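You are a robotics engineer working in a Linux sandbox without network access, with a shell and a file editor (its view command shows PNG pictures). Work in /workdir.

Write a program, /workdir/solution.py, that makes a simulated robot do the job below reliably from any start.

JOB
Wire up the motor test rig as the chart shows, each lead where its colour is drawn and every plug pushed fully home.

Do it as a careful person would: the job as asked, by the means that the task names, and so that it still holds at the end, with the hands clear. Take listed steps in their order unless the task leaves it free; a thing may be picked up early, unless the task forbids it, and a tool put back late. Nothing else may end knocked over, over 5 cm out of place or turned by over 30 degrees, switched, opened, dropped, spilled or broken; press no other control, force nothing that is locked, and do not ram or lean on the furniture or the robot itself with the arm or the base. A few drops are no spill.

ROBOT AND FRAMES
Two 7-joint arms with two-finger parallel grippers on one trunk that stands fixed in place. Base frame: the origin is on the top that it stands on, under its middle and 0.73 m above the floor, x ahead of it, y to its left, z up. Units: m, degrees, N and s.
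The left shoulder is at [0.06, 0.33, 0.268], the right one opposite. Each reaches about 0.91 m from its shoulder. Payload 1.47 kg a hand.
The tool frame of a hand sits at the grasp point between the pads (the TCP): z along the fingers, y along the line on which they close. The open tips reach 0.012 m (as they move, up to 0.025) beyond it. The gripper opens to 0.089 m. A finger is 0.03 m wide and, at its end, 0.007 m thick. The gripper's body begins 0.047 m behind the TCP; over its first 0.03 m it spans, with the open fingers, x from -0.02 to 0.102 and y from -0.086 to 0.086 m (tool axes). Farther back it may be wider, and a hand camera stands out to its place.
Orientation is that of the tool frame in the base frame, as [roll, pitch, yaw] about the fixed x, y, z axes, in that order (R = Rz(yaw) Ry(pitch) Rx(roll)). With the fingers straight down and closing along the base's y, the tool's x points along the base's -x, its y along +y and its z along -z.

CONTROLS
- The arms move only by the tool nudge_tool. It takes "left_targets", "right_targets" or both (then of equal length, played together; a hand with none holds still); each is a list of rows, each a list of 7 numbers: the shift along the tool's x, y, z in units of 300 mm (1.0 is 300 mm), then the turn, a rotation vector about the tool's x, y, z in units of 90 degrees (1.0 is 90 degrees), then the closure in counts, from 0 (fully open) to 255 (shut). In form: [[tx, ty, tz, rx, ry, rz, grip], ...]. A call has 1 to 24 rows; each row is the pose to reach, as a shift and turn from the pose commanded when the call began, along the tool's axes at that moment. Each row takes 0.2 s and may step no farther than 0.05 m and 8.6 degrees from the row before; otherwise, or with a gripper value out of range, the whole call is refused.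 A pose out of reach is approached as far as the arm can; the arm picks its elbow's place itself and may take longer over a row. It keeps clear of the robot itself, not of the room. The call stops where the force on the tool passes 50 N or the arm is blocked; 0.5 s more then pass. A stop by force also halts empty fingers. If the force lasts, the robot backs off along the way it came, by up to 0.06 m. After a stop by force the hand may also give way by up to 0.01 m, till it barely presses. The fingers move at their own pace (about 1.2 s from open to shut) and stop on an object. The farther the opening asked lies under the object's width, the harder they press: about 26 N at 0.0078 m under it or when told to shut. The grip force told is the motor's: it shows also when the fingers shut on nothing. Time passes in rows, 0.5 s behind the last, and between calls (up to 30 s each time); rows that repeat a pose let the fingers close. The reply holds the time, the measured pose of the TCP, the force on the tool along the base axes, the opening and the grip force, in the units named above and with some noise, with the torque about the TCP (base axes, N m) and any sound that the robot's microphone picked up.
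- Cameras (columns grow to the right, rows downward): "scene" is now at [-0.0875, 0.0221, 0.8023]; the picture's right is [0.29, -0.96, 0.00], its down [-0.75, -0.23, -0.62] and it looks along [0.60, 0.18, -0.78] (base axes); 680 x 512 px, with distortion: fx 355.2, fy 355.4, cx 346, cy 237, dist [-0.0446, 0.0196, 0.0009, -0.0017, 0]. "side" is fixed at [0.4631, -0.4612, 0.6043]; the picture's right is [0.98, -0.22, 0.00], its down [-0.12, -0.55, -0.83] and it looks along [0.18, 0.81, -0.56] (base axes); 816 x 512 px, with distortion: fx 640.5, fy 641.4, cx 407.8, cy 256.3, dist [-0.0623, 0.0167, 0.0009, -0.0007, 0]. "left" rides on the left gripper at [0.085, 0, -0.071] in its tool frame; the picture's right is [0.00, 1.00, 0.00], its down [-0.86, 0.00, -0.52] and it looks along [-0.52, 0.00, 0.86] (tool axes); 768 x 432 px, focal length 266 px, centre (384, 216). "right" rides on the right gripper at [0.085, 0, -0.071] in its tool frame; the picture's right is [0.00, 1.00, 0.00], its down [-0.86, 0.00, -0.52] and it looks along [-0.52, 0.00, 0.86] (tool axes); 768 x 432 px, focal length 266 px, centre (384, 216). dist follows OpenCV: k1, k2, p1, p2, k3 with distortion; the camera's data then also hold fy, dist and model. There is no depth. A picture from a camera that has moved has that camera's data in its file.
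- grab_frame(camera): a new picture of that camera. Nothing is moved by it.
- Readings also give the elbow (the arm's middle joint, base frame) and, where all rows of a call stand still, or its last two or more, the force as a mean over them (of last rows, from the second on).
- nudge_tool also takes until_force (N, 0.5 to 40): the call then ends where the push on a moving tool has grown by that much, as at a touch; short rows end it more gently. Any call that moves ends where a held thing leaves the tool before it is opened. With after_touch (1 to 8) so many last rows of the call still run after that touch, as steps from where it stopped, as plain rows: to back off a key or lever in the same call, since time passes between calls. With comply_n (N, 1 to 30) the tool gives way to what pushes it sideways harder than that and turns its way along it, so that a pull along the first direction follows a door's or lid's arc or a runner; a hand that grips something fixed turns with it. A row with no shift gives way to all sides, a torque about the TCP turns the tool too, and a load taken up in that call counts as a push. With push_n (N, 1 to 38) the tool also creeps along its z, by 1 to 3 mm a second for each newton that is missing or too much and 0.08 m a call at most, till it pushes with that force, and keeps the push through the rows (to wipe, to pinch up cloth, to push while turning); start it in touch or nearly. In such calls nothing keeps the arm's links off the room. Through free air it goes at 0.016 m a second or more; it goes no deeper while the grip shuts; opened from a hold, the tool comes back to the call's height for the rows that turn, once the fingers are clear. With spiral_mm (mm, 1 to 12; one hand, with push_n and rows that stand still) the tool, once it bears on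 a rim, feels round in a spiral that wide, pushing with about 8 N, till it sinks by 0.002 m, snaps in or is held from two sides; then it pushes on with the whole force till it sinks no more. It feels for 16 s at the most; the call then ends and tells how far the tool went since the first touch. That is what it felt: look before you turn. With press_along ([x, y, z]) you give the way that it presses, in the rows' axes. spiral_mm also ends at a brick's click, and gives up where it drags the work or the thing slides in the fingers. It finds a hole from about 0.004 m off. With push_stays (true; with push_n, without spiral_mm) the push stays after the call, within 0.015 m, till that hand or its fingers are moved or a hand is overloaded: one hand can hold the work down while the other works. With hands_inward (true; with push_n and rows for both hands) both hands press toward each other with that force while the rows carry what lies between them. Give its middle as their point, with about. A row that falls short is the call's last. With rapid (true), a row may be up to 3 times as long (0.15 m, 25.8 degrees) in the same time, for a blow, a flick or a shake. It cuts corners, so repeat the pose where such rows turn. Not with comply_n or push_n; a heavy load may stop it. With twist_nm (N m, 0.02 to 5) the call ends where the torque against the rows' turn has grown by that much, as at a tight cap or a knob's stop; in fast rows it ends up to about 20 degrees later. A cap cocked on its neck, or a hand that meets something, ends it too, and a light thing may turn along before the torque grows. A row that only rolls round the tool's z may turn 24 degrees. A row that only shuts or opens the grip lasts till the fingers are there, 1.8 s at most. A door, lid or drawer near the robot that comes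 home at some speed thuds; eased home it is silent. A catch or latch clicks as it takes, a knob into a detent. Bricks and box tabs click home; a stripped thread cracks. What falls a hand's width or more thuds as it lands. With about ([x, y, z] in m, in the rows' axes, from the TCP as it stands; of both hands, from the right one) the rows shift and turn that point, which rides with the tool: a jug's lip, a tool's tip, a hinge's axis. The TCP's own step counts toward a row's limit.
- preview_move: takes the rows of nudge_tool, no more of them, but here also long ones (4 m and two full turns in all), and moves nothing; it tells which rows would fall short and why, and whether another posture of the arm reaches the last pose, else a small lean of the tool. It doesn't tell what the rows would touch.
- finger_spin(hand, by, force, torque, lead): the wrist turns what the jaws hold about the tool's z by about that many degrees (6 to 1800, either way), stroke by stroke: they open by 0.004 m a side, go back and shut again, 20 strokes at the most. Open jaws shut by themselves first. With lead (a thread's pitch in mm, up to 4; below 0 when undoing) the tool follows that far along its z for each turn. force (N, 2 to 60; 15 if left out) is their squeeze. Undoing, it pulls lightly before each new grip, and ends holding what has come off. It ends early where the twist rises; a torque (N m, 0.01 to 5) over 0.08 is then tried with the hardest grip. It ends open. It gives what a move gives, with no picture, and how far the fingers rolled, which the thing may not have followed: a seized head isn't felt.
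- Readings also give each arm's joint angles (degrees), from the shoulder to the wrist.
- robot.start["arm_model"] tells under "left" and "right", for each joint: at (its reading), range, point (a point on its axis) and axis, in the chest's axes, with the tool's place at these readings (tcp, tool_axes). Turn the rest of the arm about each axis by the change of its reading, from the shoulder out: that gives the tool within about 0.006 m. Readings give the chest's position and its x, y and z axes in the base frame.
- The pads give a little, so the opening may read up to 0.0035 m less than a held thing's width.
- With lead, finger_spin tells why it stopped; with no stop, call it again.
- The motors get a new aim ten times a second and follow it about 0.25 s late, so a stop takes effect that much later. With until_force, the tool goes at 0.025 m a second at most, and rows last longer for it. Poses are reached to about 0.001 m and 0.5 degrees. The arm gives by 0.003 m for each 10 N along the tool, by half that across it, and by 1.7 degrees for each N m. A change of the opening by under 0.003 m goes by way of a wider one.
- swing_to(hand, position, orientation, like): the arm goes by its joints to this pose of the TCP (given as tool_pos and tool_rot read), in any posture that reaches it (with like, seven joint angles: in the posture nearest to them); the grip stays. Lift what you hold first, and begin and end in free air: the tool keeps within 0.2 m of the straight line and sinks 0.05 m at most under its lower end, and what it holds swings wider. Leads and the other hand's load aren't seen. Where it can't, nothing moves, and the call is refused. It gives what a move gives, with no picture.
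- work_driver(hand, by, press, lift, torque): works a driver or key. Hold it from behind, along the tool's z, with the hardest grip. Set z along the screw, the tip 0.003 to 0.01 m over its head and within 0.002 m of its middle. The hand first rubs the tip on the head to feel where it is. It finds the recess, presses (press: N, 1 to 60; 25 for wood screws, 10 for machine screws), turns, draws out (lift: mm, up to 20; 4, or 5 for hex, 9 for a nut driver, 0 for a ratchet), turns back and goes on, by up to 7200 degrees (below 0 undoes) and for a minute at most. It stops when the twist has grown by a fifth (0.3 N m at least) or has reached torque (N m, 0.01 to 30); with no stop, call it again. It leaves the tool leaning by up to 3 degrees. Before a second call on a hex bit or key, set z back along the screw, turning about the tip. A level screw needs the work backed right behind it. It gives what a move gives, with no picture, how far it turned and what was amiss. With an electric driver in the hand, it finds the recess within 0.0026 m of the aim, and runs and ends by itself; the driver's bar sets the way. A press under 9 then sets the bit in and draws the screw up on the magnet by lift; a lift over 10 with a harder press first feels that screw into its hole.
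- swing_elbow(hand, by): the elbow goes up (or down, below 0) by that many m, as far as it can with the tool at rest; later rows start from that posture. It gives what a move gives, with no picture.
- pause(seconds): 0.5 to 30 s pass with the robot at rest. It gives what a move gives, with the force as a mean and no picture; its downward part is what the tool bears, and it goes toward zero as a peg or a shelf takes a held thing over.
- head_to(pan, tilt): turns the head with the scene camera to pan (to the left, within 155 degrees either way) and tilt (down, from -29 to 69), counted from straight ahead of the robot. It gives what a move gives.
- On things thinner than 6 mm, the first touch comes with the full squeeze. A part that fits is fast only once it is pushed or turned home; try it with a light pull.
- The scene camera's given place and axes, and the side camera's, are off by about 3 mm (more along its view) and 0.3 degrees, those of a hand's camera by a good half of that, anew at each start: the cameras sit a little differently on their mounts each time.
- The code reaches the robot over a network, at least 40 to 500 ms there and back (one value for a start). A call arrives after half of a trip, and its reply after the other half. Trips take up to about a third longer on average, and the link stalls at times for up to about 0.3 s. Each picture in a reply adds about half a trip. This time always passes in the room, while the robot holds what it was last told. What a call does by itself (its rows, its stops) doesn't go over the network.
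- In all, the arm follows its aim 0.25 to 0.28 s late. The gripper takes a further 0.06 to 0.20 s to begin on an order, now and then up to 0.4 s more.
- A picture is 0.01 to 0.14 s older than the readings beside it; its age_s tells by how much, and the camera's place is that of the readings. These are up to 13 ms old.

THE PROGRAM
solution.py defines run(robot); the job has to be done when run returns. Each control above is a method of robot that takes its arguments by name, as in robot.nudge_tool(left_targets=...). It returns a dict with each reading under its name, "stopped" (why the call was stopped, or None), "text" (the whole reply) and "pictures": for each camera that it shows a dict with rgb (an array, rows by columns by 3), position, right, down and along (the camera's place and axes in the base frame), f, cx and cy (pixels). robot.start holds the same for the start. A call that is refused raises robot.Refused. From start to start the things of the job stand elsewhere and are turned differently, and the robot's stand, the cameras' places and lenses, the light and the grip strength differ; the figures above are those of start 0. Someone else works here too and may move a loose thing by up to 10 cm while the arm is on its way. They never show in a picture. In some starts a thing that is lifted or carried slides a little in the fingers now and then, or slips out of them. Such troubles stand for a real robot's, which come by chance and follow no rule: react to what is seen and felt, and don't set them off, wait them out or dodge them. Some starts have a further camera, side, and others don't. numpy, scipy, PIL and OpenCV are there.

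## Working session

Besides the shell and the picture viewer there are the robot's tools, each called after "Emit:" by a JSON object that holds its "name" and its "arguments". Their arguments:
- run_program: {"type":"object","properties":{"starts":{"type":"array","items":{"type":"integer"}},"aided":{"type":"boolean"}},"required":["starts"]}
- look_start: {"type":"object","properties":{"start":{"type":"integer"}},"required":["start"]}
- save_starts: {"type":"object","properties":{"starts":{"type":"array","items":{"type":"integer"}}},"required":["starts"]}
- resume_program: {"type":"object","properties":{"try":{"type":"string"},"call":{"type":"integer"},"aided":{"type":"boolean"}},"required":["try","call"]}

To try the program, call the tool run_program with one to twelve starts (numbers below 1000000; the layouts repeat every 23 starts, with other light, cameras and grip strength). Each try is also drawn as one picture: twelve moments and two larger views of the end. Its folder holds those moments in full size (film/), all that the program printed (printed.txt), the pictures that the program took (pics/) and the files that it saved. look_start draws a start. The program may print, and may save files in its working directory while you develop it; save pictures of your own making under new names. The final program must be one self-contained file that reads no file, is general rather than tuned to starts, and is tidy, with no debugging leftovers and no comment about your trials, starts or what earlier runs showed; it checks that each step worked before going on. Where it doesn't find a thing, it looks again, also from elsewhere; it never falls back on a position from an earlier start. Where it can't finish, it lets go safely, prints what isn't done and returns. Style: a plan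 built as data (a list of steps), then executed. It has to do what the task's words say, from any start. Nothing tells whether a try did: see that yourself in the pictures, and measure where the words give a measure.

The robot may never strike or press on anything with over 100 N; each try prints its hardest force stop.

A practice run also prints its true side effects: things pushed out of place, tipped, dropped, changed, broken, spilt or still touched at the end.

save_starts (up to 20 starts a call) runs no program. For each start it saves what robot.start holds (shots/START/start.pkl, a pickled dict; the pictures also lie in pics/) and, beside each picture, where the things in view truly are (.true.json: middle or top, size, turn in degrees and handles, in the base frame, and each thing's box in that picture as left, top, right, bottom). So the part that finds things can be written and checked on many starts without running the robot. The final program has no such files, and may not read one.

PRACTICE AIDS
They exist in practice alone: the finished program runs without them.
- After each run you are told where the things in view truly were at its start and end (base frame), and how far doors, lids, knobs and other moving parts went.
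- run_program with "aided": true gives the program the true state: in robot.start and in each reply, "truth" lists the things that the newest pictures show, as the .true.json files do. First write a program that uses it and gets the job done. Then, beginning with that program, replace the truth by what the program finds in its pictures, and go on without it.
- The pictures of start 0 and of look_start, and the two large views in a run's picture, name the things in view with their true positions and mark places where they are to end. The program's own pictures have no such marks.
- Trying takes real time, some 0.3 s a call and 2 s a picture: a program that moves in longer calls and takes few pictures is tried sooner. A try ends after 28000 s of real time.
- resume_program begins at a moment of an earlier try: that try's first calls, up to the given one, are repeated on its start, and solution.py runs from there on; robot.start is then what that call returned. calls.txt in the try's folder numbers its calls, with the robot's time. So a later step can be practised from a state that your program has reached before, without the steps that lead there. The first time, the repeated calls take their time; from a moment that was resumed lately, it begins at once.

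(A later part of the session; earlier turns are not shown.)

```bash
cd /workdir; cat src/c_view.py src/d_rig.py
```

```text
# ---------------------------------------------------------------- pictures

class View:
    """One picture of the hand's camera; mount corrects the camera's given pose."""

    def __init__(self, picture, opening, mount=np.zeros(6)):
        self.f = picture["f"]
        self.centre = np.array([picture["cx"], picture["cy"]]) - 0.5
        self.given_origin = np.array(picture["position"], float)
        self.given_axes = Rotation.from_matrix([picture[k] for k in ("right", "down", "along")]).as_matrix()
        self.correct(mount)
        self.rgb = cv2.GaussianBlur(picture["rgb"].astype(np.float32), (0, 0), 0.6)
        self.log = np.log(self.rgb + 3.0)
        self.opening, self.solids = opening, []

    def correct(self, mount):
        self.origin = self.given_origin + mount[:3] @ self.given_axes
        self.axes = Rotation.from_rotvec(mount[3:]).as_matrix() @ self.given_axes

    def project(self, points):
        local = (points - self.origin) @ self.axes.T
        return self.centre + self.f * local[..., :2] / np.maximum(local[..., 2:], 1e-3)

    def on_level(self, pixels, height):
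        """Where the sight lines of these pixels meet a level plane."""
        rays = (np.asarray(pixels, float) - self.centre) / self.f @ self.axes[:2] + self.axes[2]
        return self.origin + rays * (height - self.origin[2]) / np.minimum(rays[..., 2:], -1e-3)

    def sample(self, image, points, outside=0.0):
        """Values of an image of this view at points in space."""
        pixels = self.project(points)
        where = [pixels[..., 1], pixels[..., 0]]
        layers = np.atleast_3d(image).transpose(2, 0, 1)
        values = [ndimage.map_coordinates(layer, where, order=1, cval=outside) for layer in layers]
        return values[0] if image.ndim == 2 else np.stack(values, -1)

    def unwarp(self, image, corner, steps, size, outside):
        """An image of this view, drawn anew on a plane grid of that size (columns, rows)."""
        lens = np.array([[self.f, 0, self.centre[0]], [0, self.f, self.centre[1]], [0, 0, 1]])
        matrix = lens @ self.axes @ np.column_stack([*steps, corner - self.origin])
        return cv2.warpPerspective(image, matrix, size, flags=cv2.WARP_INVERSE_MAP | cv2.INTER_LINEAR,
                                   borderValue=(outside,) * 4)

    def tints(self):
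        """Red over green and green over blue, as logarithms."""
        return self.log[..., 0] - self.log[..., 1], self.log[..., 1] - self.log[..., 2]

    def wood(self):
        """The tints of the table top in this light."""
        rg, gb = self.tints()
        woody = (rg > 0.05) & (rg < 0.45) & (gb > 0.2) & (gb < 0.7) & (self.rgb[..., 0] > 45)
        if woody.sum() < 2000:
            return 0.22, 0.37
        return float(np.median(rg[woody])), float(np.median(gb[woody]))

    def cover(self, solids):
        """Mask of the pixels that convex solids, given by their corners, take up."""
        mask = np.zeros(self.log.shape[:2], np.uint8)
        for corners in solids:
            pixels = self.project(corners).clip(-5000, 5000)
            cv2.fillConvexPoly(mask, cv2.convexHull(pixels.round().astype(np.int32)), 1)
        return mask > 0

    @cached_property
    def hidden(self):
        """Mask of the hand's own fingers and body, and of the known solids."""
        to_base = CAMERA_AXES.T @ self.given_axes
        fingers = [(corners(low - 0.001, high + 0.001) - CAMERA_PLACE) @ to_base + self.given_origin
                   for low, high in finger_blocks(self.opening)]
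        mask = self.cover(fingers + self.solids)
        mask[-28:] = True
        return mask

    @cached_property
    def colours(self):
        """For each lead's colour, how surely each pixel has it, judged against the wood around it."""
        (rg, gb), (wood_rg, wood_gb) = self.tints(), self.wood()
        light = self.log.mean(-1)
        darker = cv2.morphologyEx(light, cv2.MORPH_CLOSE, np.ones((27, 27), np.uint8)) - light
        bare = (abs(rg - wood_rg - 0.05) < 0.2) & (abs(gb - wood_gb - 0.17) < 0.28) & (darker < 0.45) & ~self.hidden
        bare = ndimage.binary_erosion(bare, iterations=2).astype(np.float32)[..., None]
        wide = np.array([wood_rg, 0.0, -wood_gb]) + np.median(self.log[..., 1])
        total, weight = 1e-5 * wide, 1e-5
        for sigma, share in ((7, 1.0), (25, 0.02)):
            total = total + share * cv2.GaussianBlur(self.log * bare, (0, 0), sigma)
            weight = weight + share * cv2.GaussianBlur(bare, (0, 0), sigma)[..., None]
        r, g, b = (self.log - total / weight).astype(np.float32).transpose(2, 0, 1)
        maps = {"red": ramp(r - g, 0.2, 0.5),
                "yellow": ramp(g - b, 0.15, 0.42) * ramp(gb - wood_gb, 0.2, 0.4) * ramp(-abs(r - g), -0.4, -0.25),
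                "green": ramp(g - r, 0.25, 0.55) * ramp(gb - wood_gb, -0.35, -0.15)}
        dull = 1 - np.maximum.reduce(list(maps.values()))
        maps["black"] = ramp(2 * (b - r) - g, 0.45, 1.1) * dull * ramp(r - g, -0.5, -0.3)
        return {colour: chance * ~self.hidden for colour, chance in maps.items()}


def largest_patch(mask):
    """Pixels (column, row) of the largest solid patch of a mask, or None."""
    solid = cv2.morphologyEx(mask.astype(np.uint8), cv2.MORPH_OPEN, np.ones((7, 7), np.uint8))
    count, labels, stats, _ = cv2.connectedComponentsWithStats(solid)
    if count < 2 or stats[1:, cv2.CC_STAT_AREA].max() < 800:
        return None
    return np.argwhere(labels == 1 + stats[1:, cv2.CC_STAT_AREA].argmax())[:, ::-1]


def blue_and_yellow(view):
    """Masks of the motor's blue and the meter's yellow."""
    (rg, gb), (wood_rg, wood_gb) = view.tints(), view.wood()
    return (rg < wood_rg - 0.5) & (gb < wood_gb - 0.45), (abs(rg - wood_rg - 0.05) < 0.2) & (gb > wood_gb + 0.4)


# ---------------------------------------------------------------- the rig and its chart

class Rig:
    """The row of boxes, known by its eight sockets from left to right."""

    def __init__(self, sockets):
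        self.sockets = np.array(sockets)
        self.middle = self.sockets.mean(0) * [1, 1, 0]
        along = np.linalg.svd((self.sockets - self.sockets.mean(0))[:, :2])[2][0]
        self.along = np.append(along * np.sign(along @ (self.sockets[-1] - self.sockets[0])[:2]), 0.0)
        self.out = np.cross(self.along, UP)
        self.axes = np.array([self.along, self.out, UP])
        self.facing = heading_of(-self.out)

    def point(self, along, out, height):
        """A point given along the row, out from the boxes' fronts and above the table."""
        return self.middle + np.array([along, out, height]) @ self.axes

    def local(self, points):
        return (points - self.middle) @ self.axes.T

    @cached_property
    def blocks(self):
        """The boxes, their feet and what stands on them, as (low corner, high corner) in the rig's axes."""
        blocks = []
        for middle in self.local(self.sockets)[:, 0].reshape(4, 2).mean(1):
            for half, front, back, top in ((BOX_WIDTH / 2, 0.0, BOX_DEPTH, BOX_TOP),
                                           (BOX_WIDTH / 2, 0.010, BOX_DEPTH, 0.004),
                                           (0.03, -0.025, BOX_DEPTH, BOX_TOP + 0.035)):
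                blocks.append((np.array([middle - half, -back, 0.0]), np.array([middle + half, front, top])))
        return blocks

    def plug_block(self, socket):
        """The block that a plug in that socket takes up."""
        middle = self.local(self.sockets[socket])
        return middle - [RADIUS, 0.0, RADIUS], middle + [RADIUS, BARREL + CONE, RADIUS]

    def solid(self, block):
        """The corners of a block, a little enlarged, in the base frame."""
        return self.middle + corners(block[0] - 0.001, block[1] + 0.001) @ self.axes


def ring_peaks(view, middle, along):
    """Sockets on the upright plane through middle, as points at the sockets' height, left to right."""
    step = 0.001
    across, heights = np.meshgrid(np.arange(-0.5, 0.5, step), np.arange(-0.02, 0.1, step))
    points = middle * [1, 1, 0] + across[..., None] * along + heights[..., None] * UP
    face = view.sample(view.log, points).astype(np.float32)
    radius = np.hypot(*np.mgrid[-13:14, -13:14]) * step

    def band(inner, outer):
        kernel = ((radius >= inner) & (radius <= outer)).astype(np.float32)
        mean = cv2.filter2D(face, -1, kernel / kernel.sum())
        return mean, (cv2.filter2D(face * face, -1, kernel / kernel.sum()) - mean * mean).sum(-1).clip(0)

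    (ring, ring_spread), (around, around_spread) = band(0.005, 0.0072), band(0.0105, 0.013)
    score = np.linalg.norm(ring - around, axis=-1) / np.sqrt(ring_spread + around_spread + 0.01)
    score[(ring[..., 1] > around[..., 1]) | (face[..., 0] == 0)] = 0
    peaks = (score == ndimage.maximum_filter(score, 25)) & (score > 1.2)
    found = view.on_level(view.project(points[peaks]), SOCKET_HEIGHT)
    return found[np.argsort(found @ along)]


def find_rig(view):
    """The rig as one wide view shows it, or None."""
    patches = [largest_patch(mask) for mask in blue_and_yellow(view)]
    if any(patch is None for patch in patches):
        return None
    motor, meter = [view.on_level(patch, BOX_TOP) for patch in patches]
    along = unit(motor.mean(0) - meter.mean(0))
    outline = cv2.boxPoints(cv2.minAreaRect(np.vstack([motor, meter])[:, :2].astype(np.float32)))
    edges = unit(np.c_[outline - np.roll(outline, 1, 0), np.zeros(4)])
    along = edges[np.argmax(edges @ along)]
    out = np.cross(along, UP)
    back = meter.mean(0) + out * (np.percentile(meter @ out, 1) - meter.mean(0) @ out)
    found = ring_peaks(view, back + BOX_DEPTH * out, along)
    pairs = [(a, b) for i, a in enumerate(found) for b in found[i + 1:]
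             if abs((b - a) @ along - SOCKET_GAP) < 0.006 and abs((b - a) @ out) < 0.006]
    for a, _ in pairs:
        row = [pair for pair in pairs if abs((pair[0] - a) @ out) < 0.012]
        if len(row) == 4 and np.diff([first @ along for first, _ in row]).min() > BOX_WIDTH - 0.01:
            return Rig([socket for pair in row for socket in pair])
    return None


def ring_pixel(view, guess, along):
    """Pixel of the middle of the socket's ring near guess, or None where it isn't seen whole."""
    angles = np.linspace(0, 2 * np.pi, 32, endpoint=False)
    spokes = np.cos(angles)[:, None] * along + np.sin(angles)[:, None] * UP
    radii = RING + np.linspace(-0.003, 0.003, 25)
    steps = np.arange(-0.008, 0.0081, 0.001)
    shifts = (steps[:, None, None] * along + steps[None, :, None] * UP).reshape(-1, 3)
    inner, outer = [view.sample(view.log, guess + shifts[:, None] + spokes * r) for r in (RING - 0.002, RING + 0.002)]
    change = inner - outer
    centre = guess + shifts[np.argmax(np.linalg.norm(change.mean(1), axis=1) - change.std(1).sum(1) / 3)]
    for _ in range(3):
        profiles = view.sample(view.rgb, centre + spokes[:, None] * radii[:, None], np.nan)
        if np.isnan(profiles).any():
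            return None
        inner, outer = profiles[:, :4].mean(1), profiles[:, -4:].mean(1)
        axis = (inner - outer).mean(0)
        contrast = (inner - outer) @ axis
        if np.linalg.norm(axis) < 6 or contrast.min() < 0.15 * np.median(contrast):
            return None
        share = ((profiles - outer[:, None]) @ axis / contrast[:, None]).clip(0, 1)
        edge = radii[0] + (radii[-1] - radii[0]) * share.mean(1)
        terms = np.c_[np.cos(angles), np.sin(angles), np.cos(2 * angles), np.sin(2 * angles), np.ones(32)]
        fit = np.linalg.lstsq(terms, edge, rcond=None)[0]
        centre = centre + fit[0] * along + fit[1] * UP
    if np.std(edge - terms @ fit) > 0.0004 or abs(fit[4] - RING) > 0.0012:
        return None
    return view.project(centre)


def measure_sockets(rig, views):
    """Fit the sockets and the camera's mount to several views; gives the rig and the mount."""
    mount = np.zeros(6)
    for _ in range(2):
        seen = [(view, k, ring_pixel(view, socket, rig.along)) for view in views
                for k, socket in enumerate(rig.sockets) if np.linalg.norm(socket - view.origin) < 0.3]
        seen = [item for item in seen if item[2] is not None]
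        counts = Counter(k for _, k, _ in seen)
        if min(counts[k] for k in range(8)) < 2:
            raise Trouble("not every socket is seen from two places")

        def errors(x):
            for view in views:
                view.correct(x[:6])
            sockets = x[6:].reshape(8, 3)
            pixels = np.ravel([view.project(sockets[k]) - pixel for view, k, pixel in seen])
            return np.r_[pixels / 0.4, x[:3] / 0.002, x[3:6] / 0.004, (sockets[:, 2] - SOCKET_HEIGHT) / 0.004]

        fit = optimize.least_squares(errors, np.r_[mount, rig.sockets.ravel()], loss="soft_l1", x_scale=0.001)
        mount, rig = fit.x[:6], Rig(fit.x[6:].reshape(8, 3))
        misfit = np.median(abs(errors(fit.x)))
    if misfit > 3 or abs(rig.local(rig.sockets)[:, 1]).max() > 0.01:
        raise Trouble("the views of the sockets don't agree")
    return rig, mount


def wires_across(line):
    """Places and colours of the thin strokes on white paper along a line of log pixels."""
    paper = ndimage.grey_closing(line, size=(13, 1))
    ink = (paper - line).max(1)
    white = (np.ptp(paper - [0.1, 0.0, -0.15], axis=1) < 0.35) & (paper.mean(1) > np.log(35))
    labels, count = ndimage.label((ink > 0.35) & white)
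    strokes = []
    for place, in ndimage.maximum_position(ink, labels, np.arange(1, count + 1)):
        r, g, b = paper[place] - line[place]
        if b - g > 0.3 and b - r > 0.3:
            strokes.append((place, "yellow"))
        elif g - r > 0.35:
            strokes.append((place, "red"))
        elif r - g > 0.3:
            strokes.append((place, "green"))
        elif min(r, g, b) > 0.5:
            strokes.append((place, "black"))
    return strokes


def read_chart(view, rig):
    """The colour drawn to each of the eight sockets, left to right, or None.

    Lines across the chart just under its panels cut the eight wires.  The wires
    of the motor and the meter must run into panels of those boxes' colours.
    """
    rows, columns = view.log.shape[:2]
    panels = [ndimage.uniform_filter(mask.astype(np.float32), 3) for mask in blue_and_yellow(view)]
    steps = np.arange(columns, dtype=np.float32)[::int(np.sign(view.axes[0] @ rig.along))]
    rise = np.sign(view.axes[1] @ UP)
    votes = Counter()
    for slope in np.arange(-0.24, 0.241, 0.02):
        heights = (np.arange(0, rows, 2)[:, None] + slope * (steps - columns / 2)).astype(np.float32)
        lines = cv2.remap(view.log, np.tile(steps, (len(heights), 1)), heights, cv2.INTER_LINEAR)
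        for height, line in zip(heights, lines):
            strokes = wires_across(line)
            for first in range(len(strokes) - 7):
                places, colours = zip(*strokes[first:first + 8])
                gaps = np.diff(places)
                if sorted(colours) != sorted(COLOURS * 2) or gaps.max() > 2.6 * gaps.min():
                    continue
                above = np.arange(0, gaps.mean())
                tests = [(panel, int(np.clip(places[k] + share * gaps[k], 0, columns - 1)))
                         for panel, k in zip(panels, (6, 4)) for share in (-0.3, 0.5, 1.3)]
                if all(ndimage.map_coordinates(panel, [height[at] + rise * above, steps[at] + 0 * above], order=1).max()
                       > 0.5 for panel, at in tests):
                    votes[colours] += 1
    if not votes:
        return None
    colours, count = votes.most_common(1)[0]
    return colours if count >= 4 and count > 0.75 * votes.total() else None
```

```bash
cd /workdir; cat src/e_plugs.py
```

```text
# ---------------------------------------------------------------- plugs and cables

class Plug(namedtuple("Plug", "front heading rise score")):
    """A plug: the middle of its barrel's front, where its pin points, and how well it was seen."""

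    @property
    def axis(self):
        return direction(self.heading, self.rise)

    @property
    def middle(self):
        return self.front - BARREL / 2 * self.axis


def plug_template(angle):
    """Weights, a millimetre a cell, that match a plug's outline about the middle of its barrel."""
    rows, columns = np.mgrid[-45:46, -45:46] * 0.001
    c, s = np.cos(np.radians(angle)), np.sin(np.radians(angle))
    ahead, aside = columns * c + rows * s - BARREL / 2, abs(rows * c - columns * s)
    template = np.zeros(rows.shape, np.float32)
    for weight, start, end, inner, outer in ((0.5, -0.024, -0.002, 0.0, 0.0025), (0.5, -0.024, -0.002, 0.0025, 0.0048),
                                             (-0.7, -0.024, -0.002, 0.009, 0.012), (-0.3, 0.003, 0.008, 0.0035, 0.006),
                                             (-0.2, 0.020, 0.030, 0.0, 0.003), (0.15, -0.035, -0.028, 0.0, 0.002),
                                             (0.15, -0.055, -0.043, 0.0, 0.002)):
        zone = (ahead >= start) & (ahead <= end) & (aside >= inner) & (aside <= outer)
        template += weight * zone / zone.sum()
    return template / 1.3


def overlap(plug, other):
    gap = plug.middle - other.middle
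    return abs(gap @ other.axis) < BARREL and np.linalg.norm(np.cross(gap, other.axis)) < 1.6 * RADIUS


def outline(view, plug):
    """Points round a plug's outline as that view sees it, and the outward directions there."""
    axis, sight = plug.axis, unit(plug.middle - view.origin)
    side = unit(np.cross(axis, sight))
    forward, over = np.cross(sight, side), np.cross(side, axis)
    over = over * np.sign(over @ forward)
    behind = np.r_[np.linspace(0.003, BARREL - 0.003, 8), BARREL + 0.004, BARREL + 0.007, BARREL + CONE]
    radii = np.r_[[RADIUS] * 8, 0.0034, 0.0029, 0.0022]
    rim = np.radians([42, 49, 56])[:, None]
    points, normals = [], []
    for way in (side, -side):
        points += [plug.front - behind[:, None] * axis + radii[:, None] * way,
                   plug.front + RADIUS * (np.cos(rim) * way + np.sin(rim) * over)]
        normals += [np.tile(way, (len(behind), 1)), unit(np.sin(rim) * forward + np.cos(rim) * way * (over @ forward))]
    return np.vstack(points), np.vstack(normals)


def outline_contrast(view, chance, plug, margin, swell=0.0):
    """How much more of the plug's colour lies inside than outside, at points round its outline."""
    points, normals = outline(view, plug)
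    inside, outside = view.sample(chance, points + np.array([swell - margin, swell + margin])[:, None, None] * normals)
    return inside - outside


def fit_plug(views, colour, guess):
    """Fit a plug in space to several views, from a guess that may be wrong in height and which end is which."""
    def plug_at(x, score=0.0):
        return Plug(x[:3], np.degrees(x[3] / 0.02), np.degrees(x[4] / 0.02), score)

    def misfit(x, maps, margin):
        plug = plug_at(x)
        lowest = min(plug.front[2], plug.front[2] - BARREL * plug.axis[2])
        contrasts = [outline_contrast(view, chance, plug, margin, x[5]) for view, chance in zip(views, maps)]
        return np.r_[1 - np.concatenate(contrasts), min(lowest - RADIUS, 0) / 0.0005, x[5] / 0.002,
                     0.15 * np.tanh((plug.middle[2] - RADIUS) / 0.002), 0.15 * np.tanh(plug.rise / 3)]

    rough, fine = [[cv2.GaussianBlur(view.colours[colour], (0, 0), sigma) for view in views] for sigma in (2.5, 1.0)]
    fits = []
    for heading in (guess.heading, guess.heading + 180):
        starts = [np.r_[flat(guess.middle) + height * UP + BARREL / 2 * direction(heading, rise),
                        np.radians([heading, rise]) * 0.02, 0.0]
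                  for height, rise in product(np.arange(RADIUS, 0.05, 0.004), (0, -15, 15, -30))]
        x = min(starts, key=lambda x: np.sum(misfit(x, rough, 0.002) ** 2))
        for maps, margin in ((rough, 0.002), (fine, 0.001)):
            x = optimize.least_squares(misfit, x, args=(maps, margin), x_scale=0.001, max_nfev=25).x
        plug = plug_at(x)
        score = np.mean([outline_contrast(view, view.colours[colour], plug, 0.0018, x[5]).mean() for view in views])
        across = np.linspace(-0.002, 0.002, 5)[:, None] * np.cross(plug.axis, UP)
        ends = plug.front + np.array([-0.043, 0.020])[:, None, None] * plug.axis + across
        tail, tip = np.mean([view.sample(view.colours[colour], ends).max(1) for view in views], 0)
        fits.append((score + 0.15 * (tail - tip), plug_at(x, float(score))))
    return max(fits, key=lambda fit: fit[0])[1]


class Survey:
    """The leads in front of the rig: for each colour a map from straight above, a millimetre a cell.

    A place in space counts as taken by a lead where the views that show it agree on its colour.
    """

    CORNER, SIZE, STEP = np.array([-0.5, -0.02]), (950, 320), 0.004

    def __init__(self, rig, views, seated):
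        self.rig, self.views, self.seated = rig, views, seated
        self.blocks = rig.blocks + [rig.plug_block(socket) for socket in seated]
        images = [np.dstack([np.where(view.hidden, 255, 255 * view.colours[colour]) for colour in COLOURS])
                  .astype(np.uint8) for view in views]
        masks = [~ndimage.binary_dilation(view.hidden) * np.uint8(255) for view in views]
        tops = np.zeros((2, *self.SIZE[::-1], len(COLOURS)), np.uint8)
        for height in np.arange(0.002, 0.062, 0.0025):
            grid = rig.point(*self.CORNER, height), 0.001 * rig.axes[:2], self.SIZE
            lowest = second = np.full_like(tops[0], 255)
            for view, image in zip(views, images):
                level = view.unwarp(image, *grid, 255)
                lowest, second = np.minimum(lowest, level), np.minimum(second, np.maximum(lowest, level))
            shown = sum(view.unwarp(mask, *grid, 0) > 127 for view, mask in zip(views, masks))[..., None]
            band = int(height > SOCKET_HEIGHT - 0.018)
            tops[band] = np.maximum(tops[band], np.where(shown >= 4, second, lowest) * (shown >= 2))
        self.low, self.high = [dict(zip(COLOURS, top.transpose(2, 0, 1) / np.float32(255))) for top in tops]
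        self.maps = {colour: np.maximum(self.low[colour], self.high[colour]) for colour in COLOURS}

    def cells(self, points):
        return (self.rig.local(points)[..., :2] - self.CORNER) / 0.001

    def sample(self, image, points):
        cells = self.cells(points)
        return ndimage.map_coordinates(image, [cells[..., 1], cells[..., 0]], order=1)

    def erased(self, image, points, width):
        """A copy of a map without a stripe along these points."""
        return cv2.polylines(image.copy(), [self.cells(points).round().astype(np.int32)], False, 0, round(width * 1000))

    def views_of(self, point):
        """The three views that show a point best."""
        def remoteness(view):
            return np.linalg.norm(point - view.origin) + view.sample(view.hidden * 1.0, point[None], 1.0)[0]
        return sorted(self.views, key=remoteness)[:3]

    def plugs(self, colour, count):
        """The likeliest loose plugs of a colour, best first."""
        high = self.high[colour]
        for socket in self.seated:
            high = self.erased(high, self.rig.sockets[socket] + np.outer([0, BARREL + CONE], self.rig.out), 0.022)
        top = np.maximum(self.low[colour], high)
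        best, angles = np.zeros_like(top), np.zeros_like(top)
        for angle in range(0, 360, 10):
            score = cv2.filter2D(top, -1, plug_template(angle))
            best, angles = np.maximum(best, score), np.where(score > best, angle, angles)
        guesses = []
        for row, column in np.argwhere((best == ndimage.maximum_filter(best, 9)) & (best > 0.4)):
            heading = heading_of(self.rig.along) - angles[row, column]
            middle = self.rig.point(*self.CORNER + [0.001 * column, 0.001 * row], RADIUS)
            guesses.append(Plug(middle + BARREL / 2 * direction(heading), heading, 0.0, best[row, column]))
        fits = [fit_plug(self.views_of(guess.middle), colour, guess) for guess in distinct(guesses)[:count + 1]]
        return distinct(fits)[:count]

    def trace(self, colour, start, heading, length):
        """Points, one STEP apart, along the cable that leaves start with that heading, as far as it is seen."""
        image = cv2.GaussianBlur(self.maps[colour], (0, 0), 1.2)
        turns = np.array([-18.0, -9.0, -3.0, 0.0, 3.0, 9.0, 18.0])
        paths, headings, scores = flat(start)[None, None], np.array([heading]), np.zeros(1)
        best = 0.0, paths[0]
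        for _ in range(int(length / self.STEP)):
            parents = np.repeat(np.arange(len(paths)), len(turns))
            headings = (headings[:, None] + turns).ravel()
            ends = paths[parents, -1] + self.STEP * direction(headings)
            scores = (scores[:, None] - 0.001 * turns ** 2).ravel() + self.sample(image, ends) - 0.3
            order = np.argsort(-scores)
            states = np.c_[ends[order, :2] / 0.0015, headings[order] / 8].round()
            kept = order[np.sort(np.unique(states, axis=0, return_index=True)[1])[:60]]
            paths = np.concatenate([paths[parents[kept]], ends[kept, None]], axis=1)
            headings, scores = headings[kept], scores[kept]
            if scores[0] > best[0]:
                best = scores[0], paths[0]
            elif scores[0] < best[0] - 2.5:
                break
        return best[1]

    def others(self, colour):
        return np.maximum.reduce([self.maps[other] for other in COLOURS if other != colour])

    def clutter(self, image, points, headings, inner, outer):
        """Square millimetres taken in a map on both sides of these points, along the fingers' width."""
        aside = np.arange(inner + 0.0005, outer, 0.0015)
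        grid = np.stack(np.meshgrid(np.arange(-0.016, 0.0161, 0.0016), np.r_[aside, -aside]), -1).reshape(-1, 2)
        return (self.sample(image, spread(points, headings, grid)) > 0.55).sum(-1) * 1.5 * 1.6

    def headroom(self, points, headings, gap):
        """How low an upright hand with that gap can bring its tool point before it meets a box or a seated plug."""
        floor = np.zeros(np.shape(headings))
        for low, high in finger_blocks(gap) + [HAND_BODY]:
            sides = [np.linspace(a, b, int((b - a) / 0.012) + 2) for a, b in zip(low[:2], high[:2])]
            grid = np.stack(np.meshgrid(*sides), -1).reshape(-1, 2) * [-1, 1]
            along, out, _ = np.moveaxis(self.rig.local(spread(points, headings, grid)), -1, 0)
            for start, end in self.blocks:
                inside = (abs(along - (start[0] + end[0]) / 2) < (end[0] - start[0]) / 2 + 0.003) & \
                         (abs(out - (start[1] + end[1]) / 2) < (end[1] - start[1]) / 2 + 0.003)
                floor = np.maximum(floor, inside.any(-1) * (end[2] + high[2]))
        return floor


def spread(points, headings, grid):
    """For each point and heading, the places that a grid of (ahead, aside) gives."""
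    ahead = direction(headings)[..., None, :]
    return points[..., None, :] + grid[:, :1] * ahead + grid[:, 1:] * np.cross(UP, ahead)


def distinct(plugs):
    """The plugs, best first, without those that overlap a better one."""
    plugs = sorted(plugs, key=lambda plug: -plug.score)
    return [plug for k, plug in enumerate(plugs) if not any(overlap(plug, other) for other in plugs[:k])]


# ---------------------------------------------------------------- choosing where to take hold

Hold = namedtuple("Hold", "plug point heading gap cost")
Drag = namedtuple("Drag", "hold point heading cost")
TABLE_GRIP = RADIUS + GRIP_BELOW


def awkwardness(survey, points, headings):
    """1 for each reason why a barrel lying there can't be taken and turned to the boxes without its cable wrapping."""
    wrist = wrist_heading(points, headings)
    return 1.0 * (wrist_room(points, wrist) < 9) + (abs(wrist - wrist_heading(points, survey.rig.facing)) > 185)


def mess_at(survey, colour, points, headings, gap):
    """Square millimetres of leads under and between the fingers, besides what they are to hold."""
    return (survey.clutter(survey.others(colour), points, headings, 0.0, gap / 2 + 0.008)
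            + survey.clutter(survey.maps[colour], points, headings, gap / 2 - 0.0015, gap / 2 + 0.008))


def barrel_hold(survey, colour, plug, failures):
    """The best hold on a plug's barrel from which it can be plugged in; its cost is under 1 where that is clear."""
    behind = np.arange(0.019, 0.0301, 0.0025)
    points = plug.front - behind[:, None] * plug.axis + GRIP_BELOW * UP
    headings = np.full(len(points), plug.heading)
    costs = (mess_at(survey, colour, points, headings, BARREL_GAP) / 20 + (behind - behind[0]) / 0.03
             + 10 * (survey.headroom(points, headings, BARREL_GAP) > points[:, 2])
             + 10 * awkwardness(survey, points, headings) + dislike(points, failures)
             + 10 * ramp(plug.score, 0.72, 0.6) + 3 * ramp(abs(plug.rise), 9, 20))
    k = costs.argmin()
    return Hold(plug, points[k], wrist_heading(points[k], plug.heading), BARREL_GAP, costs[k])


def dislike(points, failures):
    """A cost for holds near those that failed."""
    return sum(0.7 * (np.linalg.norm(flat(points - failure), axis=-1) < 0.014) for failure in failures)


def drag_holds(survey, colour, plug, path, failures):
    """Holds, either way round, on a plug or the cable behind it, each with the cable's length up to there."""
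    reach = 4
    lengths = np.r_[0.022, BARREL + CONE + Survey.STEP * np.arange(reach, len(path) - reach)]
    inner = np.arange(reach, len(path) - reach)
    points = np.vstack([plug.front - lengths[0] * plug.axis + GRIP_BELOW * UP,
                        (path[inner - 2] + path[inner] + path[inner + 2]) / 3 + (FINGERTIP - 0.002) * UP])
    headings = np.r_[plug.heading, heading_of(path[inner - 3] - path[inner + 3])]
    holds = []
    for gap, part in ((BARREL_GAP, slice(0, 1)), (CABLE_GAP, slice(1, None))):
        for turn in (0, 180):
            where, wrist = points[part], wrist_heading(points[part], headings[part] + turn)
            costs = (mess_at(survey, colour, where, wrist, gap) / 10 + lengths[part] / 0.06
                     + 100 * (survey.headroom(where, wrist, gap) > np.maximum(where[:, 2], TABLE_GRIP))
                     + 100 * (wrist_room(where, wrist) < 9) + 3 * dislike(where, failures)
                     + 0.002 * abs(wrist - survey.rig.facing))
            if gap == BARREL_GAP:
                costs = costs + 10 * ramp(plug.score, 0.72, 0.6)
            else:
                costs = costs + 3 * ramp(survey.sample(survey.maps[colour], where), 0.7, 0.3)
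            holds += [(Hold(plug, *hold, gap, cost), length)
                      for *hold, cost, length in zip(where, wrist, costs, lengths[part])]
    return sorted(holds, key=lambda item: item[0].cost)


def best_drag(survey, colour, plug, anchor, failures):
    """How to take a plug that can't be plugged in from where it lies to a clear place; anchor is its other end."""
    rig = survey.rig
    path = survey.trace(colour, plug.front - (BARREL + CONE) * plug.axis, plug.heading + 180, 0.28)
    shifts = np.arange(-0.12, 0.121, 0.012)
    along, out, turns = [axis.ravel() for axis in np.meshgrid(shifts, shifts, [0, -25, 25, -50, 50, -80, 80])]
    shifts = np.c_[along, out] @ rig.axes[:2]
    drags = []
    for hold, length in drag_holds(survey, colour, plug, path, failures)[:1]:
        moving = np.vstack([plug.front, path[:int(length / Survey.STEP) + 8]])
        taken = np.maximum(survey.others(colour), survey.erased(survey.maps[colour], moving, 0.018))
        arm = flat(plug.front - 0.019 * plug.axis - hold.point)
        points, wrists = hold.point + shifts, hold.heading + turns
        barrels = points + np.linalg.norm(arm) * direction(heading_of(arm) + turns)
        headings = plug.heading + turns
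        costs = (np.linalg.norm(shifts, axis=1) / 0.1 + abs(turns) * length / 6
                 + (shifts @ unit(arm)).clip(0) * length / 0.003 + 100 * (wrist_room(points, wrists) < 9))
        for places in (points, barrels):
            along, out, _ = rig.local(places).T
            costs += ramp(out, 0.18, 0.22) * 10 + ramp(out, 0.075, 0.03) * 2 + ramp(abs(along), 0.28, 0.36) * 10
        if anchor is not None:
            costs += 20 * ramp(np.linalg.norm(flat(points - anchor), axis=1), 0.8 * (CABLE - length), CABLE - length)
        costs += (survey.clutter(taken, barrels, headings, 0.0, 0.02) / 25
                  + survey.clutter(taken, barrels, headings, 0.02, 0.032) / 200
                  + survey.clutter(taken, points, wrists, 0.0, hold.gap / 2 + 0.008) / 50
                  + 100 * (survey.headroom(points, wrists, hold.gap) > np.maximum(points[:, 2], TABLE_GRIP))
                  + 5 * (survey.headroom(barrels - 0.015 * rig.out, headings, BARREL_GAP) > TABLE_GRIP)
                  + 3 * sum(awkwardness(survey, barrels, headings + error) for error in (-20, 0, 20))
                  + 5 * (np.linalg.norm(flat(barrels - hold.point - arm), axis=1) + abs(turns) * 0.001 < 0.025))
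        k = costs.argmin()
        drags.append(Drag(hold, points[k], wrists[k], hold.cost + costs[k]))
    return min(drags, key=lambda drag: drag.cost)
```

```bash
cd /workdir; cat src/f_job.py dev/devtail.py dev/replay.py dev/brief.py dev/pics.py dev/build.py
```

```text
# ---------------------------------------------------------------- the job

# Where the hand stands to look: along the row, out from it, height, turn from facing it, lean.
SOCKET_VIEWS = ((0.06, 0.055, 0.14, 0, 25), (0.14, 0.035, 0.135, 40, 0), (0.0, 0.045, 0.135, -35, 0),
                (-0.14, 0.055, 0.14, 0, 25), (-0.10, 0.045, 0.135, 35, 0), (-0.22, 0.035, 0.135, -40, 0))
SURVEY_VIEWS = ((0.08, 0.12, CRUISE_HEIGHT, 0, -15), (0.16, 0.01, CRUISE_HEIGHT, 0, -25),
                (0.0, 0.01, CRUISE_HEIGHT, 0, -25), (-0.16, 0.01, CRUISE_HEIGHT, 0, -25),
                (-0.08, 0.12, CRUISE_HEIGHT, 0, -15))


class Job:
    """What is known so far, and the things that the plan's steps do."""

    def __init__(self, robot):
        self.hand, self.idle_hand = Hand(robot, "left"), Hand(robot, "right")
        self.rig, self.chart, self.seated, self.failures = None, None, set(), []

    def look(self):
        view = self.hand.look()
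        if self.rig:
            view.solids = [self.rig.solid(block) for block in self.rig.blocks]
        return view

    def look_from(self, position, heading, lean=0.0):
        self.hand.reach(position, wrist_heading(position, heading), lean)
        self.hand.mind_elbow()
        return self.look()

    def looks(self, rig, stands):
        self.rise()
        self.hand.grip = OPEN
        return [self.look_from(rig.point(along, out, height), rig.facing + turn, lean)
                for along, out, height, turn, lean in stands]

    def rise(self):
        if self.hand.position[2] < CRUISE_HEIGHT - 0.005:
            self.hand.reach(flat(self.hand.aim) + CRUISE_HEIGHT * UP)
            self.hand.mind_elbow()

    def make_room(self):
        self.idle_hand.reach(np.array([0.42, -0.22, 0.33]))
        self.hand.reach(np.array([0.47, 0.36, 0.31]), 330.0)
        self.hand.reach(np.array([0.50, 0.30, 0.30]), 230.0)

    def find_sockets(self):
        rough = find_rig(self.look_from(np.array([0.52, 0.26, 0.28]), 135, -10))
        if rough is None:
            raise Trouble("the boxes aren't in sight")
        self.rig, self.hand.mount = measure_sockets(rough, self.looks(rough, SOCKET_VIEWS))
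        log("rig", self.rig.middle, self.rig.facing, self.hand.mount * 1000)  #DEV

    def read_chart(self):
        self.chart = read_chart(self.looks(self.rig, [(-0.04, -0.015, 0.2, 0, 50)])[0], self.rig)
        if self.chart is None:
            raise Trouble("the chart can't be read")

    def wire(self, colour):
        """Do the next thing for one lead: plug one end in, or lay a plug where it can be taken."""
        ends = [k for k in range(8) if self.chart[k] == colour]
        sockets = [k for k in ends if k not in self.seated]
        survey = Survey(self.rig, self.looks(self.rig, SURVEY_VIEWS), self.seated)
        plugs = survey.plugs(colour, len(sockets))
        holds = [barrel_hold(survey, colour, plug, self.failures) for plug in plugs]
        log_survey(self, survey, colour, holds)  #DEV
        if not plugs:
            raise Trouble("no plug is in sight")
        hold = min(holds, key=lambda hold: hold.cost + 2 * self.rig.local(hold.point)[1] * (hold.cost < 1)
                   + (hold.cost >= 1))
        if hold.cost < 1:
            twins = [plug for plug in plugs if plug is not hold.plug]
            on_left = twins and np.cross(hold.plug.axis, twins[0].middle - hold.plug.middle)[2] > 0
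            self.plug_in(survey, colour, hold, sockets[-1] if on_left else sockets[0])
        else:
            anchors = [self.rig.sockets[k] + (BARREL + CONE) * self.rig.out for k in ends if k in self.seated] + [None]
            drag = min((best_drag(survey, colour, plug, anchors[0], self.failures) for plug in plugs),
                       key=lambda drag: drag.cost + 10 * ramp(drag.hold.plug.score, 0.7, 0.3))
            log_drag(self, survey, colour, drag)  #DEV
            self.drag(survey, colour, drag)

    def hover(self, hold):
        self.hand.open_to(hold.gap)
        self.hand.reach(flat(hold.point) + CRUISE_HEIGHT * UP, hold.heading)
        self.hand.mind_elbow()
        self.hand.reach(flat(hold.point) + (hold.point[2] + CARRY_HEIGHT - TABLE_GRIP) * UP, hold.heading, within=0.0015)

    def take(self, survey, colour, hold):
        """From over a hold, go down and grip; gives the tool's place at the grip."""
        hand = self.hand
        self.failures.append(hold.point)
        hand.move(hold.point, hold.heading, step=0.02, until_force=3)
        if hand.position[2] > max(hold.point[2], TABLE_GRIP) + 0.0025:
            raise Trouble("something lies under the fingers")
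        hand.set_grip(SHUT)
        place = hand.position
        log("gripped", place[2], hand.opening)  #DEV
        if not self.holding(hold):
            raise Trouble("the fingers didn't close on what they should")
        back = -0.03 * direction(hold.plug.heading)
        over = hold.plug.front + np.linspace(-BARREL, PIN, 15)[:, None] * hold.plug.axis
        covers = np.maximum(survey.others(colour), survey.high[colour] * (hold.plug.middle[2] < 0.015))
        if survey.sample(covers, over).max() > 0.55 and \
                survey.headroom(place + back, hold.heading, hold.gap) < TABLE_GRIP:
            hand.move(hand.aim + back + 0.003 * UP, step=0.01, until_force=4)
        hand.reach(flat(hand.aim) + (place[2] + CARRY_HEIGHT - TABLE_GRIP) * UP, step=0.015, until_force=5)
        if not self.holding(hold):
            raise Trouble("the lead slipped out of the fingers")
        self.failures.pop()
        return place

    def holding(self, hold):
        low, high = (0.0095, 0.0128) if hold.gap == BARREL_GAP else (0.0008, 0.0075)
        return low < self.hand.opening < high

    def drag(self, survey, colour, drag):
        hand = self.hand
        self.hover(drag.hold)
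        place = self.take(survey, colour, drag.hold)
        hand.move(flat(drag.point) + hand.aim[2] * UP, drag.heading, step=0.015, until_force=4)
        hand.move(flat(hand.aim) + (place[2] + 0.001) * UP, step=0.02, until_force=3)
        hand.open_to(drag.hold.gap)
        self.rise()

    def plug_in(self, survey, colour, hold, socket):
        hand, rig = self.hand, self.rig
        self.hover(hold)
        view = self.look()
        plug = fit_plug(survey.views_of(hold.plug.middle) + [view], colour, hold.plug)
        seen = outline_contrast(view, view.colours[colour], plug, 0.002).mean()
        log("refit", show(rig, plug), round(seen, 2), against_truth(plug, colour))  #DEV
        if seen < 0.4 or np.linalg.norm(plug.front - hold.plug.front) > 0.004:
            raise Trouble("the plug isn't where it was")
        hold = hold._replace(plug=plug, point=hold.point + plug.front - hold.plug.front,
                             heading=hold.heading + wrapped(plug.heading - hold.plug.heading))
        place = self.take(survey, colour, hold)
        lean = -plug.rise * (abs(plug.rise) > 3)
        grip = tool_axes(hold.heading).inv().apply(plug.front - place) * [1, 0, 1]
        target = rig.sockets[socket] - tool_axes(rig.facing, lean).apply(grip)
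        hand.look(); log("in hand", in_hand(hand, colour), "believed", grip * 1000)  #DEV
        along, out, height = rig.local(hand.aim)
        if out < 0.065:
            hand.reach(rig.point(along, 0.07, height), step=0.02, until_force=5)
        facing = wrist_heading(target, rig.facing)
        hand.reach(rig.point(rig.local(target)[0], 0.07, CARRY_HEIGHT), facing, step=0.02, until_force=5)
        hand.look(); log("in hand", in_hand(hand, colour))  #DEV
        if not self.holding(hold):
            raise Trouble("the plug slipped out of the fingers")
        hand.reach(target + (PIN + 0.008) * rig.out, facing, lean, step=0.02, within=0.0008)
        hand.shift(-(PIN + 0.010) * rig.out, until_force=5)
        snapped = hand.snapped
        log("first push", rig.local(hand.position) - rig.local(target), snapped)  #DEV
        if (hand.position - target) @ rig.out > PIN - 0.005:
            hand.press_ahead(18, spiral_mm=6)
            snapped |= hand.snapped
        for force in (18, 28):
            if not snapped:
                hand.press_ahead(force)
                snapped |= hand.snapped
        log("pushed", socket, rig.local(hand.position) - rig.local(target), snapped)  #DEV
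        hand.open_to(BARREL_GAP)
        self.rise()
        if not snapped:
            raise Trouble("the plug didn't snap home")
        self.seated.add(socket)


def run(robot):
    job = Job(robot)
    job.make_room()
    job.find_sockets()
    job.read_chart()
    for colour in ("green", "yellow", "black", "red"):
        for _ in range(6):
            if all(k in job.seated for k in range(8) if job.chart[k] == colour):
                break
            try:
                job.wire(colour)
            except Trouble as trouble:
                log("TROUBLE", colour, trouble)  #DEV
                job.hand.open_to(BARREL_GAP)
    job.rise()
    job.look_from(job.rig.point(0, 0.035, 0.21), job.rig.facing, -20)
    print("seated", len(job.seated))


# ---- development logging
import time as _time
np.set_printoptions(suppress=True, precision=4, linewidth=200)
_LOG = open("log.txt", "w")
_STATE = {"n": 0, "truth": None, "rig": None}


def log(*a):
    print(f"[{_STATE['n']}]", *a, file=_LOG, flush=True)


def trace(hand, rows, options):
    _STATE["n"] += 1
    M = np.array([[1, 1, 0], [1, -1, 0], [0, 0, 2 ** .5]]) / 2 ** .5
    r = hand.reading
    extra = [x for x in r["text"].split("\n") if not x.startswith(("left_", "right_", "time", "chest", "head", "stop", "left joints", "right joints", "truth"))]
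    print(f"  .{_STATE['n']} t{r['time']} unz", np.round(M @ hand.position * 1000, 1), f"h{hand.heading:.1f} J", np.round(hand.joints[:3]), "F",
          np.round(M @ r[hand.side + "_wrist_force"], 1), "op", hand.opening, options or "", (hand.stopped or "")[:90], str(extra)[:300] if extra else "", file=_LOG, flush=True)


def trace_look(hand, reply):
    _STATE["n"] += 1
    _STATE["truth"] = reply.get("truth")
    print(f"  .{_STATE['n']} look", file=_LOG, flush=True)


def show(rig, plug):
    a = rig.local(plug.front) * 1000
    return f"({a[0]:.0f},{a[1]:.0f},{a[2]:.1f} h{plug.heading % 360:.0f} r{plug.rise:.1f} s{plug.score:.2f})"


def _true_plugs(colour):
    t = _STATE["truth"] or []
    t = t["things"] if isinstance(t, dict) else t
    return [x for x in t if x["name"] == colour + " test plug"]


def against_truth(plug, colour):
    c = plug.front - 0.010 * plug.axis
    ts = _true_plugs(colour)
    if not ts:
        return None
    t = min(ts, key=lambda x: np.linalg.norm(x["centre"] - c))
    e = (c - t["centre"]) * 1000
    f = direction(plug.heading)
    return f"err ahead {e @ f:.1f} side {e @ np.cross(UP, f):.1f} z {e[2]:.1f} tilt {t['tilt']} {t['foot_top_z']}"


def in_hand(hand, colour):
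    ts = _true_plugs(colour)
    if not ts:
        return None
    t = min(ts, key=lambda x: np.linalg.norm(x["centre"] - hand.position))
    return f"{np.round(hand.axes.inv().apply(t['centre'] - hand.position) * 1000, 1)} tilt {t['tilt']} op {hand.opening}"


def _picture(survey):
    paint = {"red": (60, 60, 255), "yellow": (0, 220, 255), "green": (60, 220, 60), "black": (255, 200, 200)}
    im = np.maximum.reduce([survey.maps[c][..., None] * np.array(paint[c]) for c in COLOURS]).astype(np.uint8).copy()
    for k in range(8):
        cv2.circle(im, tuple(survey.cells(survey.rig.sockets[k]).round().astype(int).tolist()), 4, (255, 255, 255), -1 if k in survey.seated else 1)
    return im


def _box(im, survey, point, heading, half, colour):
    grid = np.array([[-.016, -half], [.016, -half], [.024, 0], [.016, half], [-.016, half]])
    cv2.polylines(im, [survey.cells(spread(point, np.array(heading), grid)).round().astype(np.int32)], True, colour, 1)


def log_survey(job, survey, colour, holds):
    log("SURVEY", colour, sorted(job.seated), [f"{show(job.rig, h.plug)} c{h.cost:.1f}" for h in holds])
    im = _STATE["im"] = _picture(survey)
    for h in holds:
        _box(im, survey, h.point, h.heading, h.gap / 2 + 0.007, (255, 255, 255) if h.cost < 1 else (128, 128, 128))
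    cv2.imwrite(f"map_{_STATE['n']:03d}.png", im)
    import pickle
    pickle.dump(dict(sockets=job.rig.sockets, mount=job.hand.mount, chart=job.chart, seated=set(job.seated), colour=colour, failures=list(job.failures), heading=job.hand.heading), open(f"state_{_STATE['n']:03d}.pkl", "wb"))


def log_drag(job, survey, colour, drag):
    h = drag.hold
    log("DRAG", np.round(job.rig.local(h.point)[:2] * 1000), f"h{h.heading:.0f} gap {h.gap} c{h.cost:.1f} to", np.round(job.rig.local(drag.point)[:2] * 1000), f"h{drag.heading:.0f} c{drag.cost:.1f}")
    im = _STATE["im"]
    _box(im, survey, h.point, h.heading, h.gap / 2 + 0.007, (255, 0, 255))
    _box(im, survey, drag.point, drag.heading, h.gap / 2 + 0.007, (255, 255, 0))
    cv2.imwrite(f"map_{_STATE['n']:03d}.png", im)
import sys,glob,time,json,os,pickle,re
sys.path.insert(0,'/workdir/dev')
from cam import loadpic
from pics import looks
from mont import mont
os.chdir('/tmp'); exec(open('/workdir/solution.py').read())
class J: pass
def openings(d):
    o={}; last=0.089
    for l in open(d+'/log.txt'):
        if (m:=re.search(r' op (\S+)',l)) and l.startswith('  .'): last=float(m[1])
        if (m:=re.match(r'\s+\.(\d+) look',l)): o[int(m[1])]=last
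    return o
def load(run,n,count=None):
    d=glob.glob(f'/workdir/runs/{run}')[0]; L=looks(d); O=openings(d)
    st=pickle.load(open(f'{d}/state_{n:03d}.pkl','rb')); rig=Rig(st['sockets'])
    ns=[k for k in L if k<=n][-(count or st.get('count',5)):]
    vs=[view_at(d,k,rig,st['mount']) for k in ns]
    j=J(); j.rig=rig; j.seated=st['seated']; j.hand=J(); j.hand.mount=st['mount']; j.hand.heading=0; j.chart=st['chart']; j.failures=st['failures']; j.colour=st['colour']; j.dir=d
    return j,vs
def view_at(d,k,rig,mount):
    v=View(loadpic(looks(d)[k]),openings(d)[k],mount); v.solids=[rig.solid(b) for b in rig.blocks]; return v
def states(run):
    return [(d.split('/')[-1],int(f[-7:-4])) for d in sorted(glob.glob(f'/workdir/runs/{run}')) for f in sorted(glob.glob(d+'/state_*.pkl'))]
def crop(v,p,img=None,r=32,z=7,plug=None):
    c=v.project(p).round().astype(int); im=(v.rgb[...,::-1]*1.4).clip(0,255).astype(np.uint8) if img is None else np.dstack([img*255]*3).astype(np.uint8)
    im=cv2.copyMakeBorder(im,200,200,200,200,0)[c[1]-r+200:c[1]+r+200,c[0]-r+200:c[0]+r+200]
    im=cv2.resize(im,None,fx=z,fy=z,interpolation=cv2.INTER_CUBIC)
    if plug is not None:
        for q in v.project(outline(v,plug)[0]): cv2.circle(im,tuple(((q-c+r+0.5)*z).astype(int).tolist()),2,(255,0,255),-1)
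    return im
import sys,glob,re
for d in sorted(glob.glob(f'/workdir/runs/{sys.argv[1]}*')):
    print('==',d.split('/')[-1]); out=''
    J=[]
    for l in open(d+'/log.txt'):
        if (m:=re.search(r' J \[\s*(\S+?)\.\s',l)): J.append(int(m[1]))
        if not l.startswith('['): continue
        m=re.match(r'\[(\d+)\] (.*)',l.strip()); n,t=m[1],m[2]
        if t.startswith('rig'): continue
        t=re.sub(r'(\d\.\d{4})\d+',r'\1',t).replace('tilt 90 ','').replace(' [0.0, 0.011]','').replace('[0.0, 0.011]','').replace(' r0.0','').replace(' r-0.0','').replace("'",'')
        t=re.sub(r' +',' ',t); t=re.sub(r'op 0.011\d?','',t)
        if '-v' not in sys.argv:
            if t.startswith(('refit','in hand','first push','gripped')): continue
            t=re.sub(r'pushed (\d) \[.*\]',r'pushed \1',t)
        out+=(f'\n{n} ' if t.startswith('SURVEY') else ' | ')+t.replace('SURVEY ','')
    print(out.strip()); print('J1 range',min(J),max(J))
# usage: pics.py RUNDIR cols [ov | look call numbers...]  -> view/a.jpg
import sys,glob,re,cv2,json,numpy as np
sys.path.insert(0,'/workdir/dev')
from mont import mont
def looks(d):
    ns=[int(m[1]) for l in open(d+'/log.txt') if (m:=re.match(r'\s+\.(\d+) look',l))]
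    fs=[f for f in sorted(glob.glob(d+'/pics/*_left.png')+glob.glob(d+'/pics/*_right.png')) if not f.split('/')[-1].startswith('000')]
    return dict(zip(ns,fs))
if __name__=='__main__':
    ims=[]
    for arg in sys.argv[2:]:
        d,sel=arg.split(':'); d=glob.glob(f'/workdir/runs/{d}')[0]; L=looks(d)
        if sel=='ov': ns=[n for n,f in L.items() if json.load(open(f[:-3]+'json'))['position'][2]>0.29 and n>20]
        elif sel=='last': ns=[max(L)]
        else: ns=[max(n for n in L if n<=int(x)) for x in sel.split(',')]
        for n in ns:
            im=cv2.imread(L[n]); 
            g=np.clip(130/np.median(im[...,2]),1,2); im=np.clip(im*g,0,255).astype(np.uint8)
            if json.load(open(L[n][:-3]+'json'))['position'][2]>0.29: im=cv2.resize(im[0:300,110:643],None,fx=1.2,fy=1.2,interpolation=cv2.INTER_CUBIC)
            im=np.ascontiguousarray(im); cv2.putText(im,f"{d.split('start')[1]}:{n}",(5,20),0,0.7,(255,255,255),2); ims.append(im)
    mont(ims,int(sys.argv[1]),'/workdir/view/a.jpg')
import sys,glob,re
s=''.join(open(f).read() for f in sorted(glob.glob('/workdir/src/?_*.py')))
if 'final' in sys.argv:
    s=''.join(l for l in s.splitlines(True) if not l.rstrip().endswith('#DEV'))
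else:
    s+=open('/workdir/dev/devtail.py').read()
compile(s,'solution.py','exec')
open('/workdir/solution.py','w').write(s)
print(len(s.splitlines()),'lines')
```

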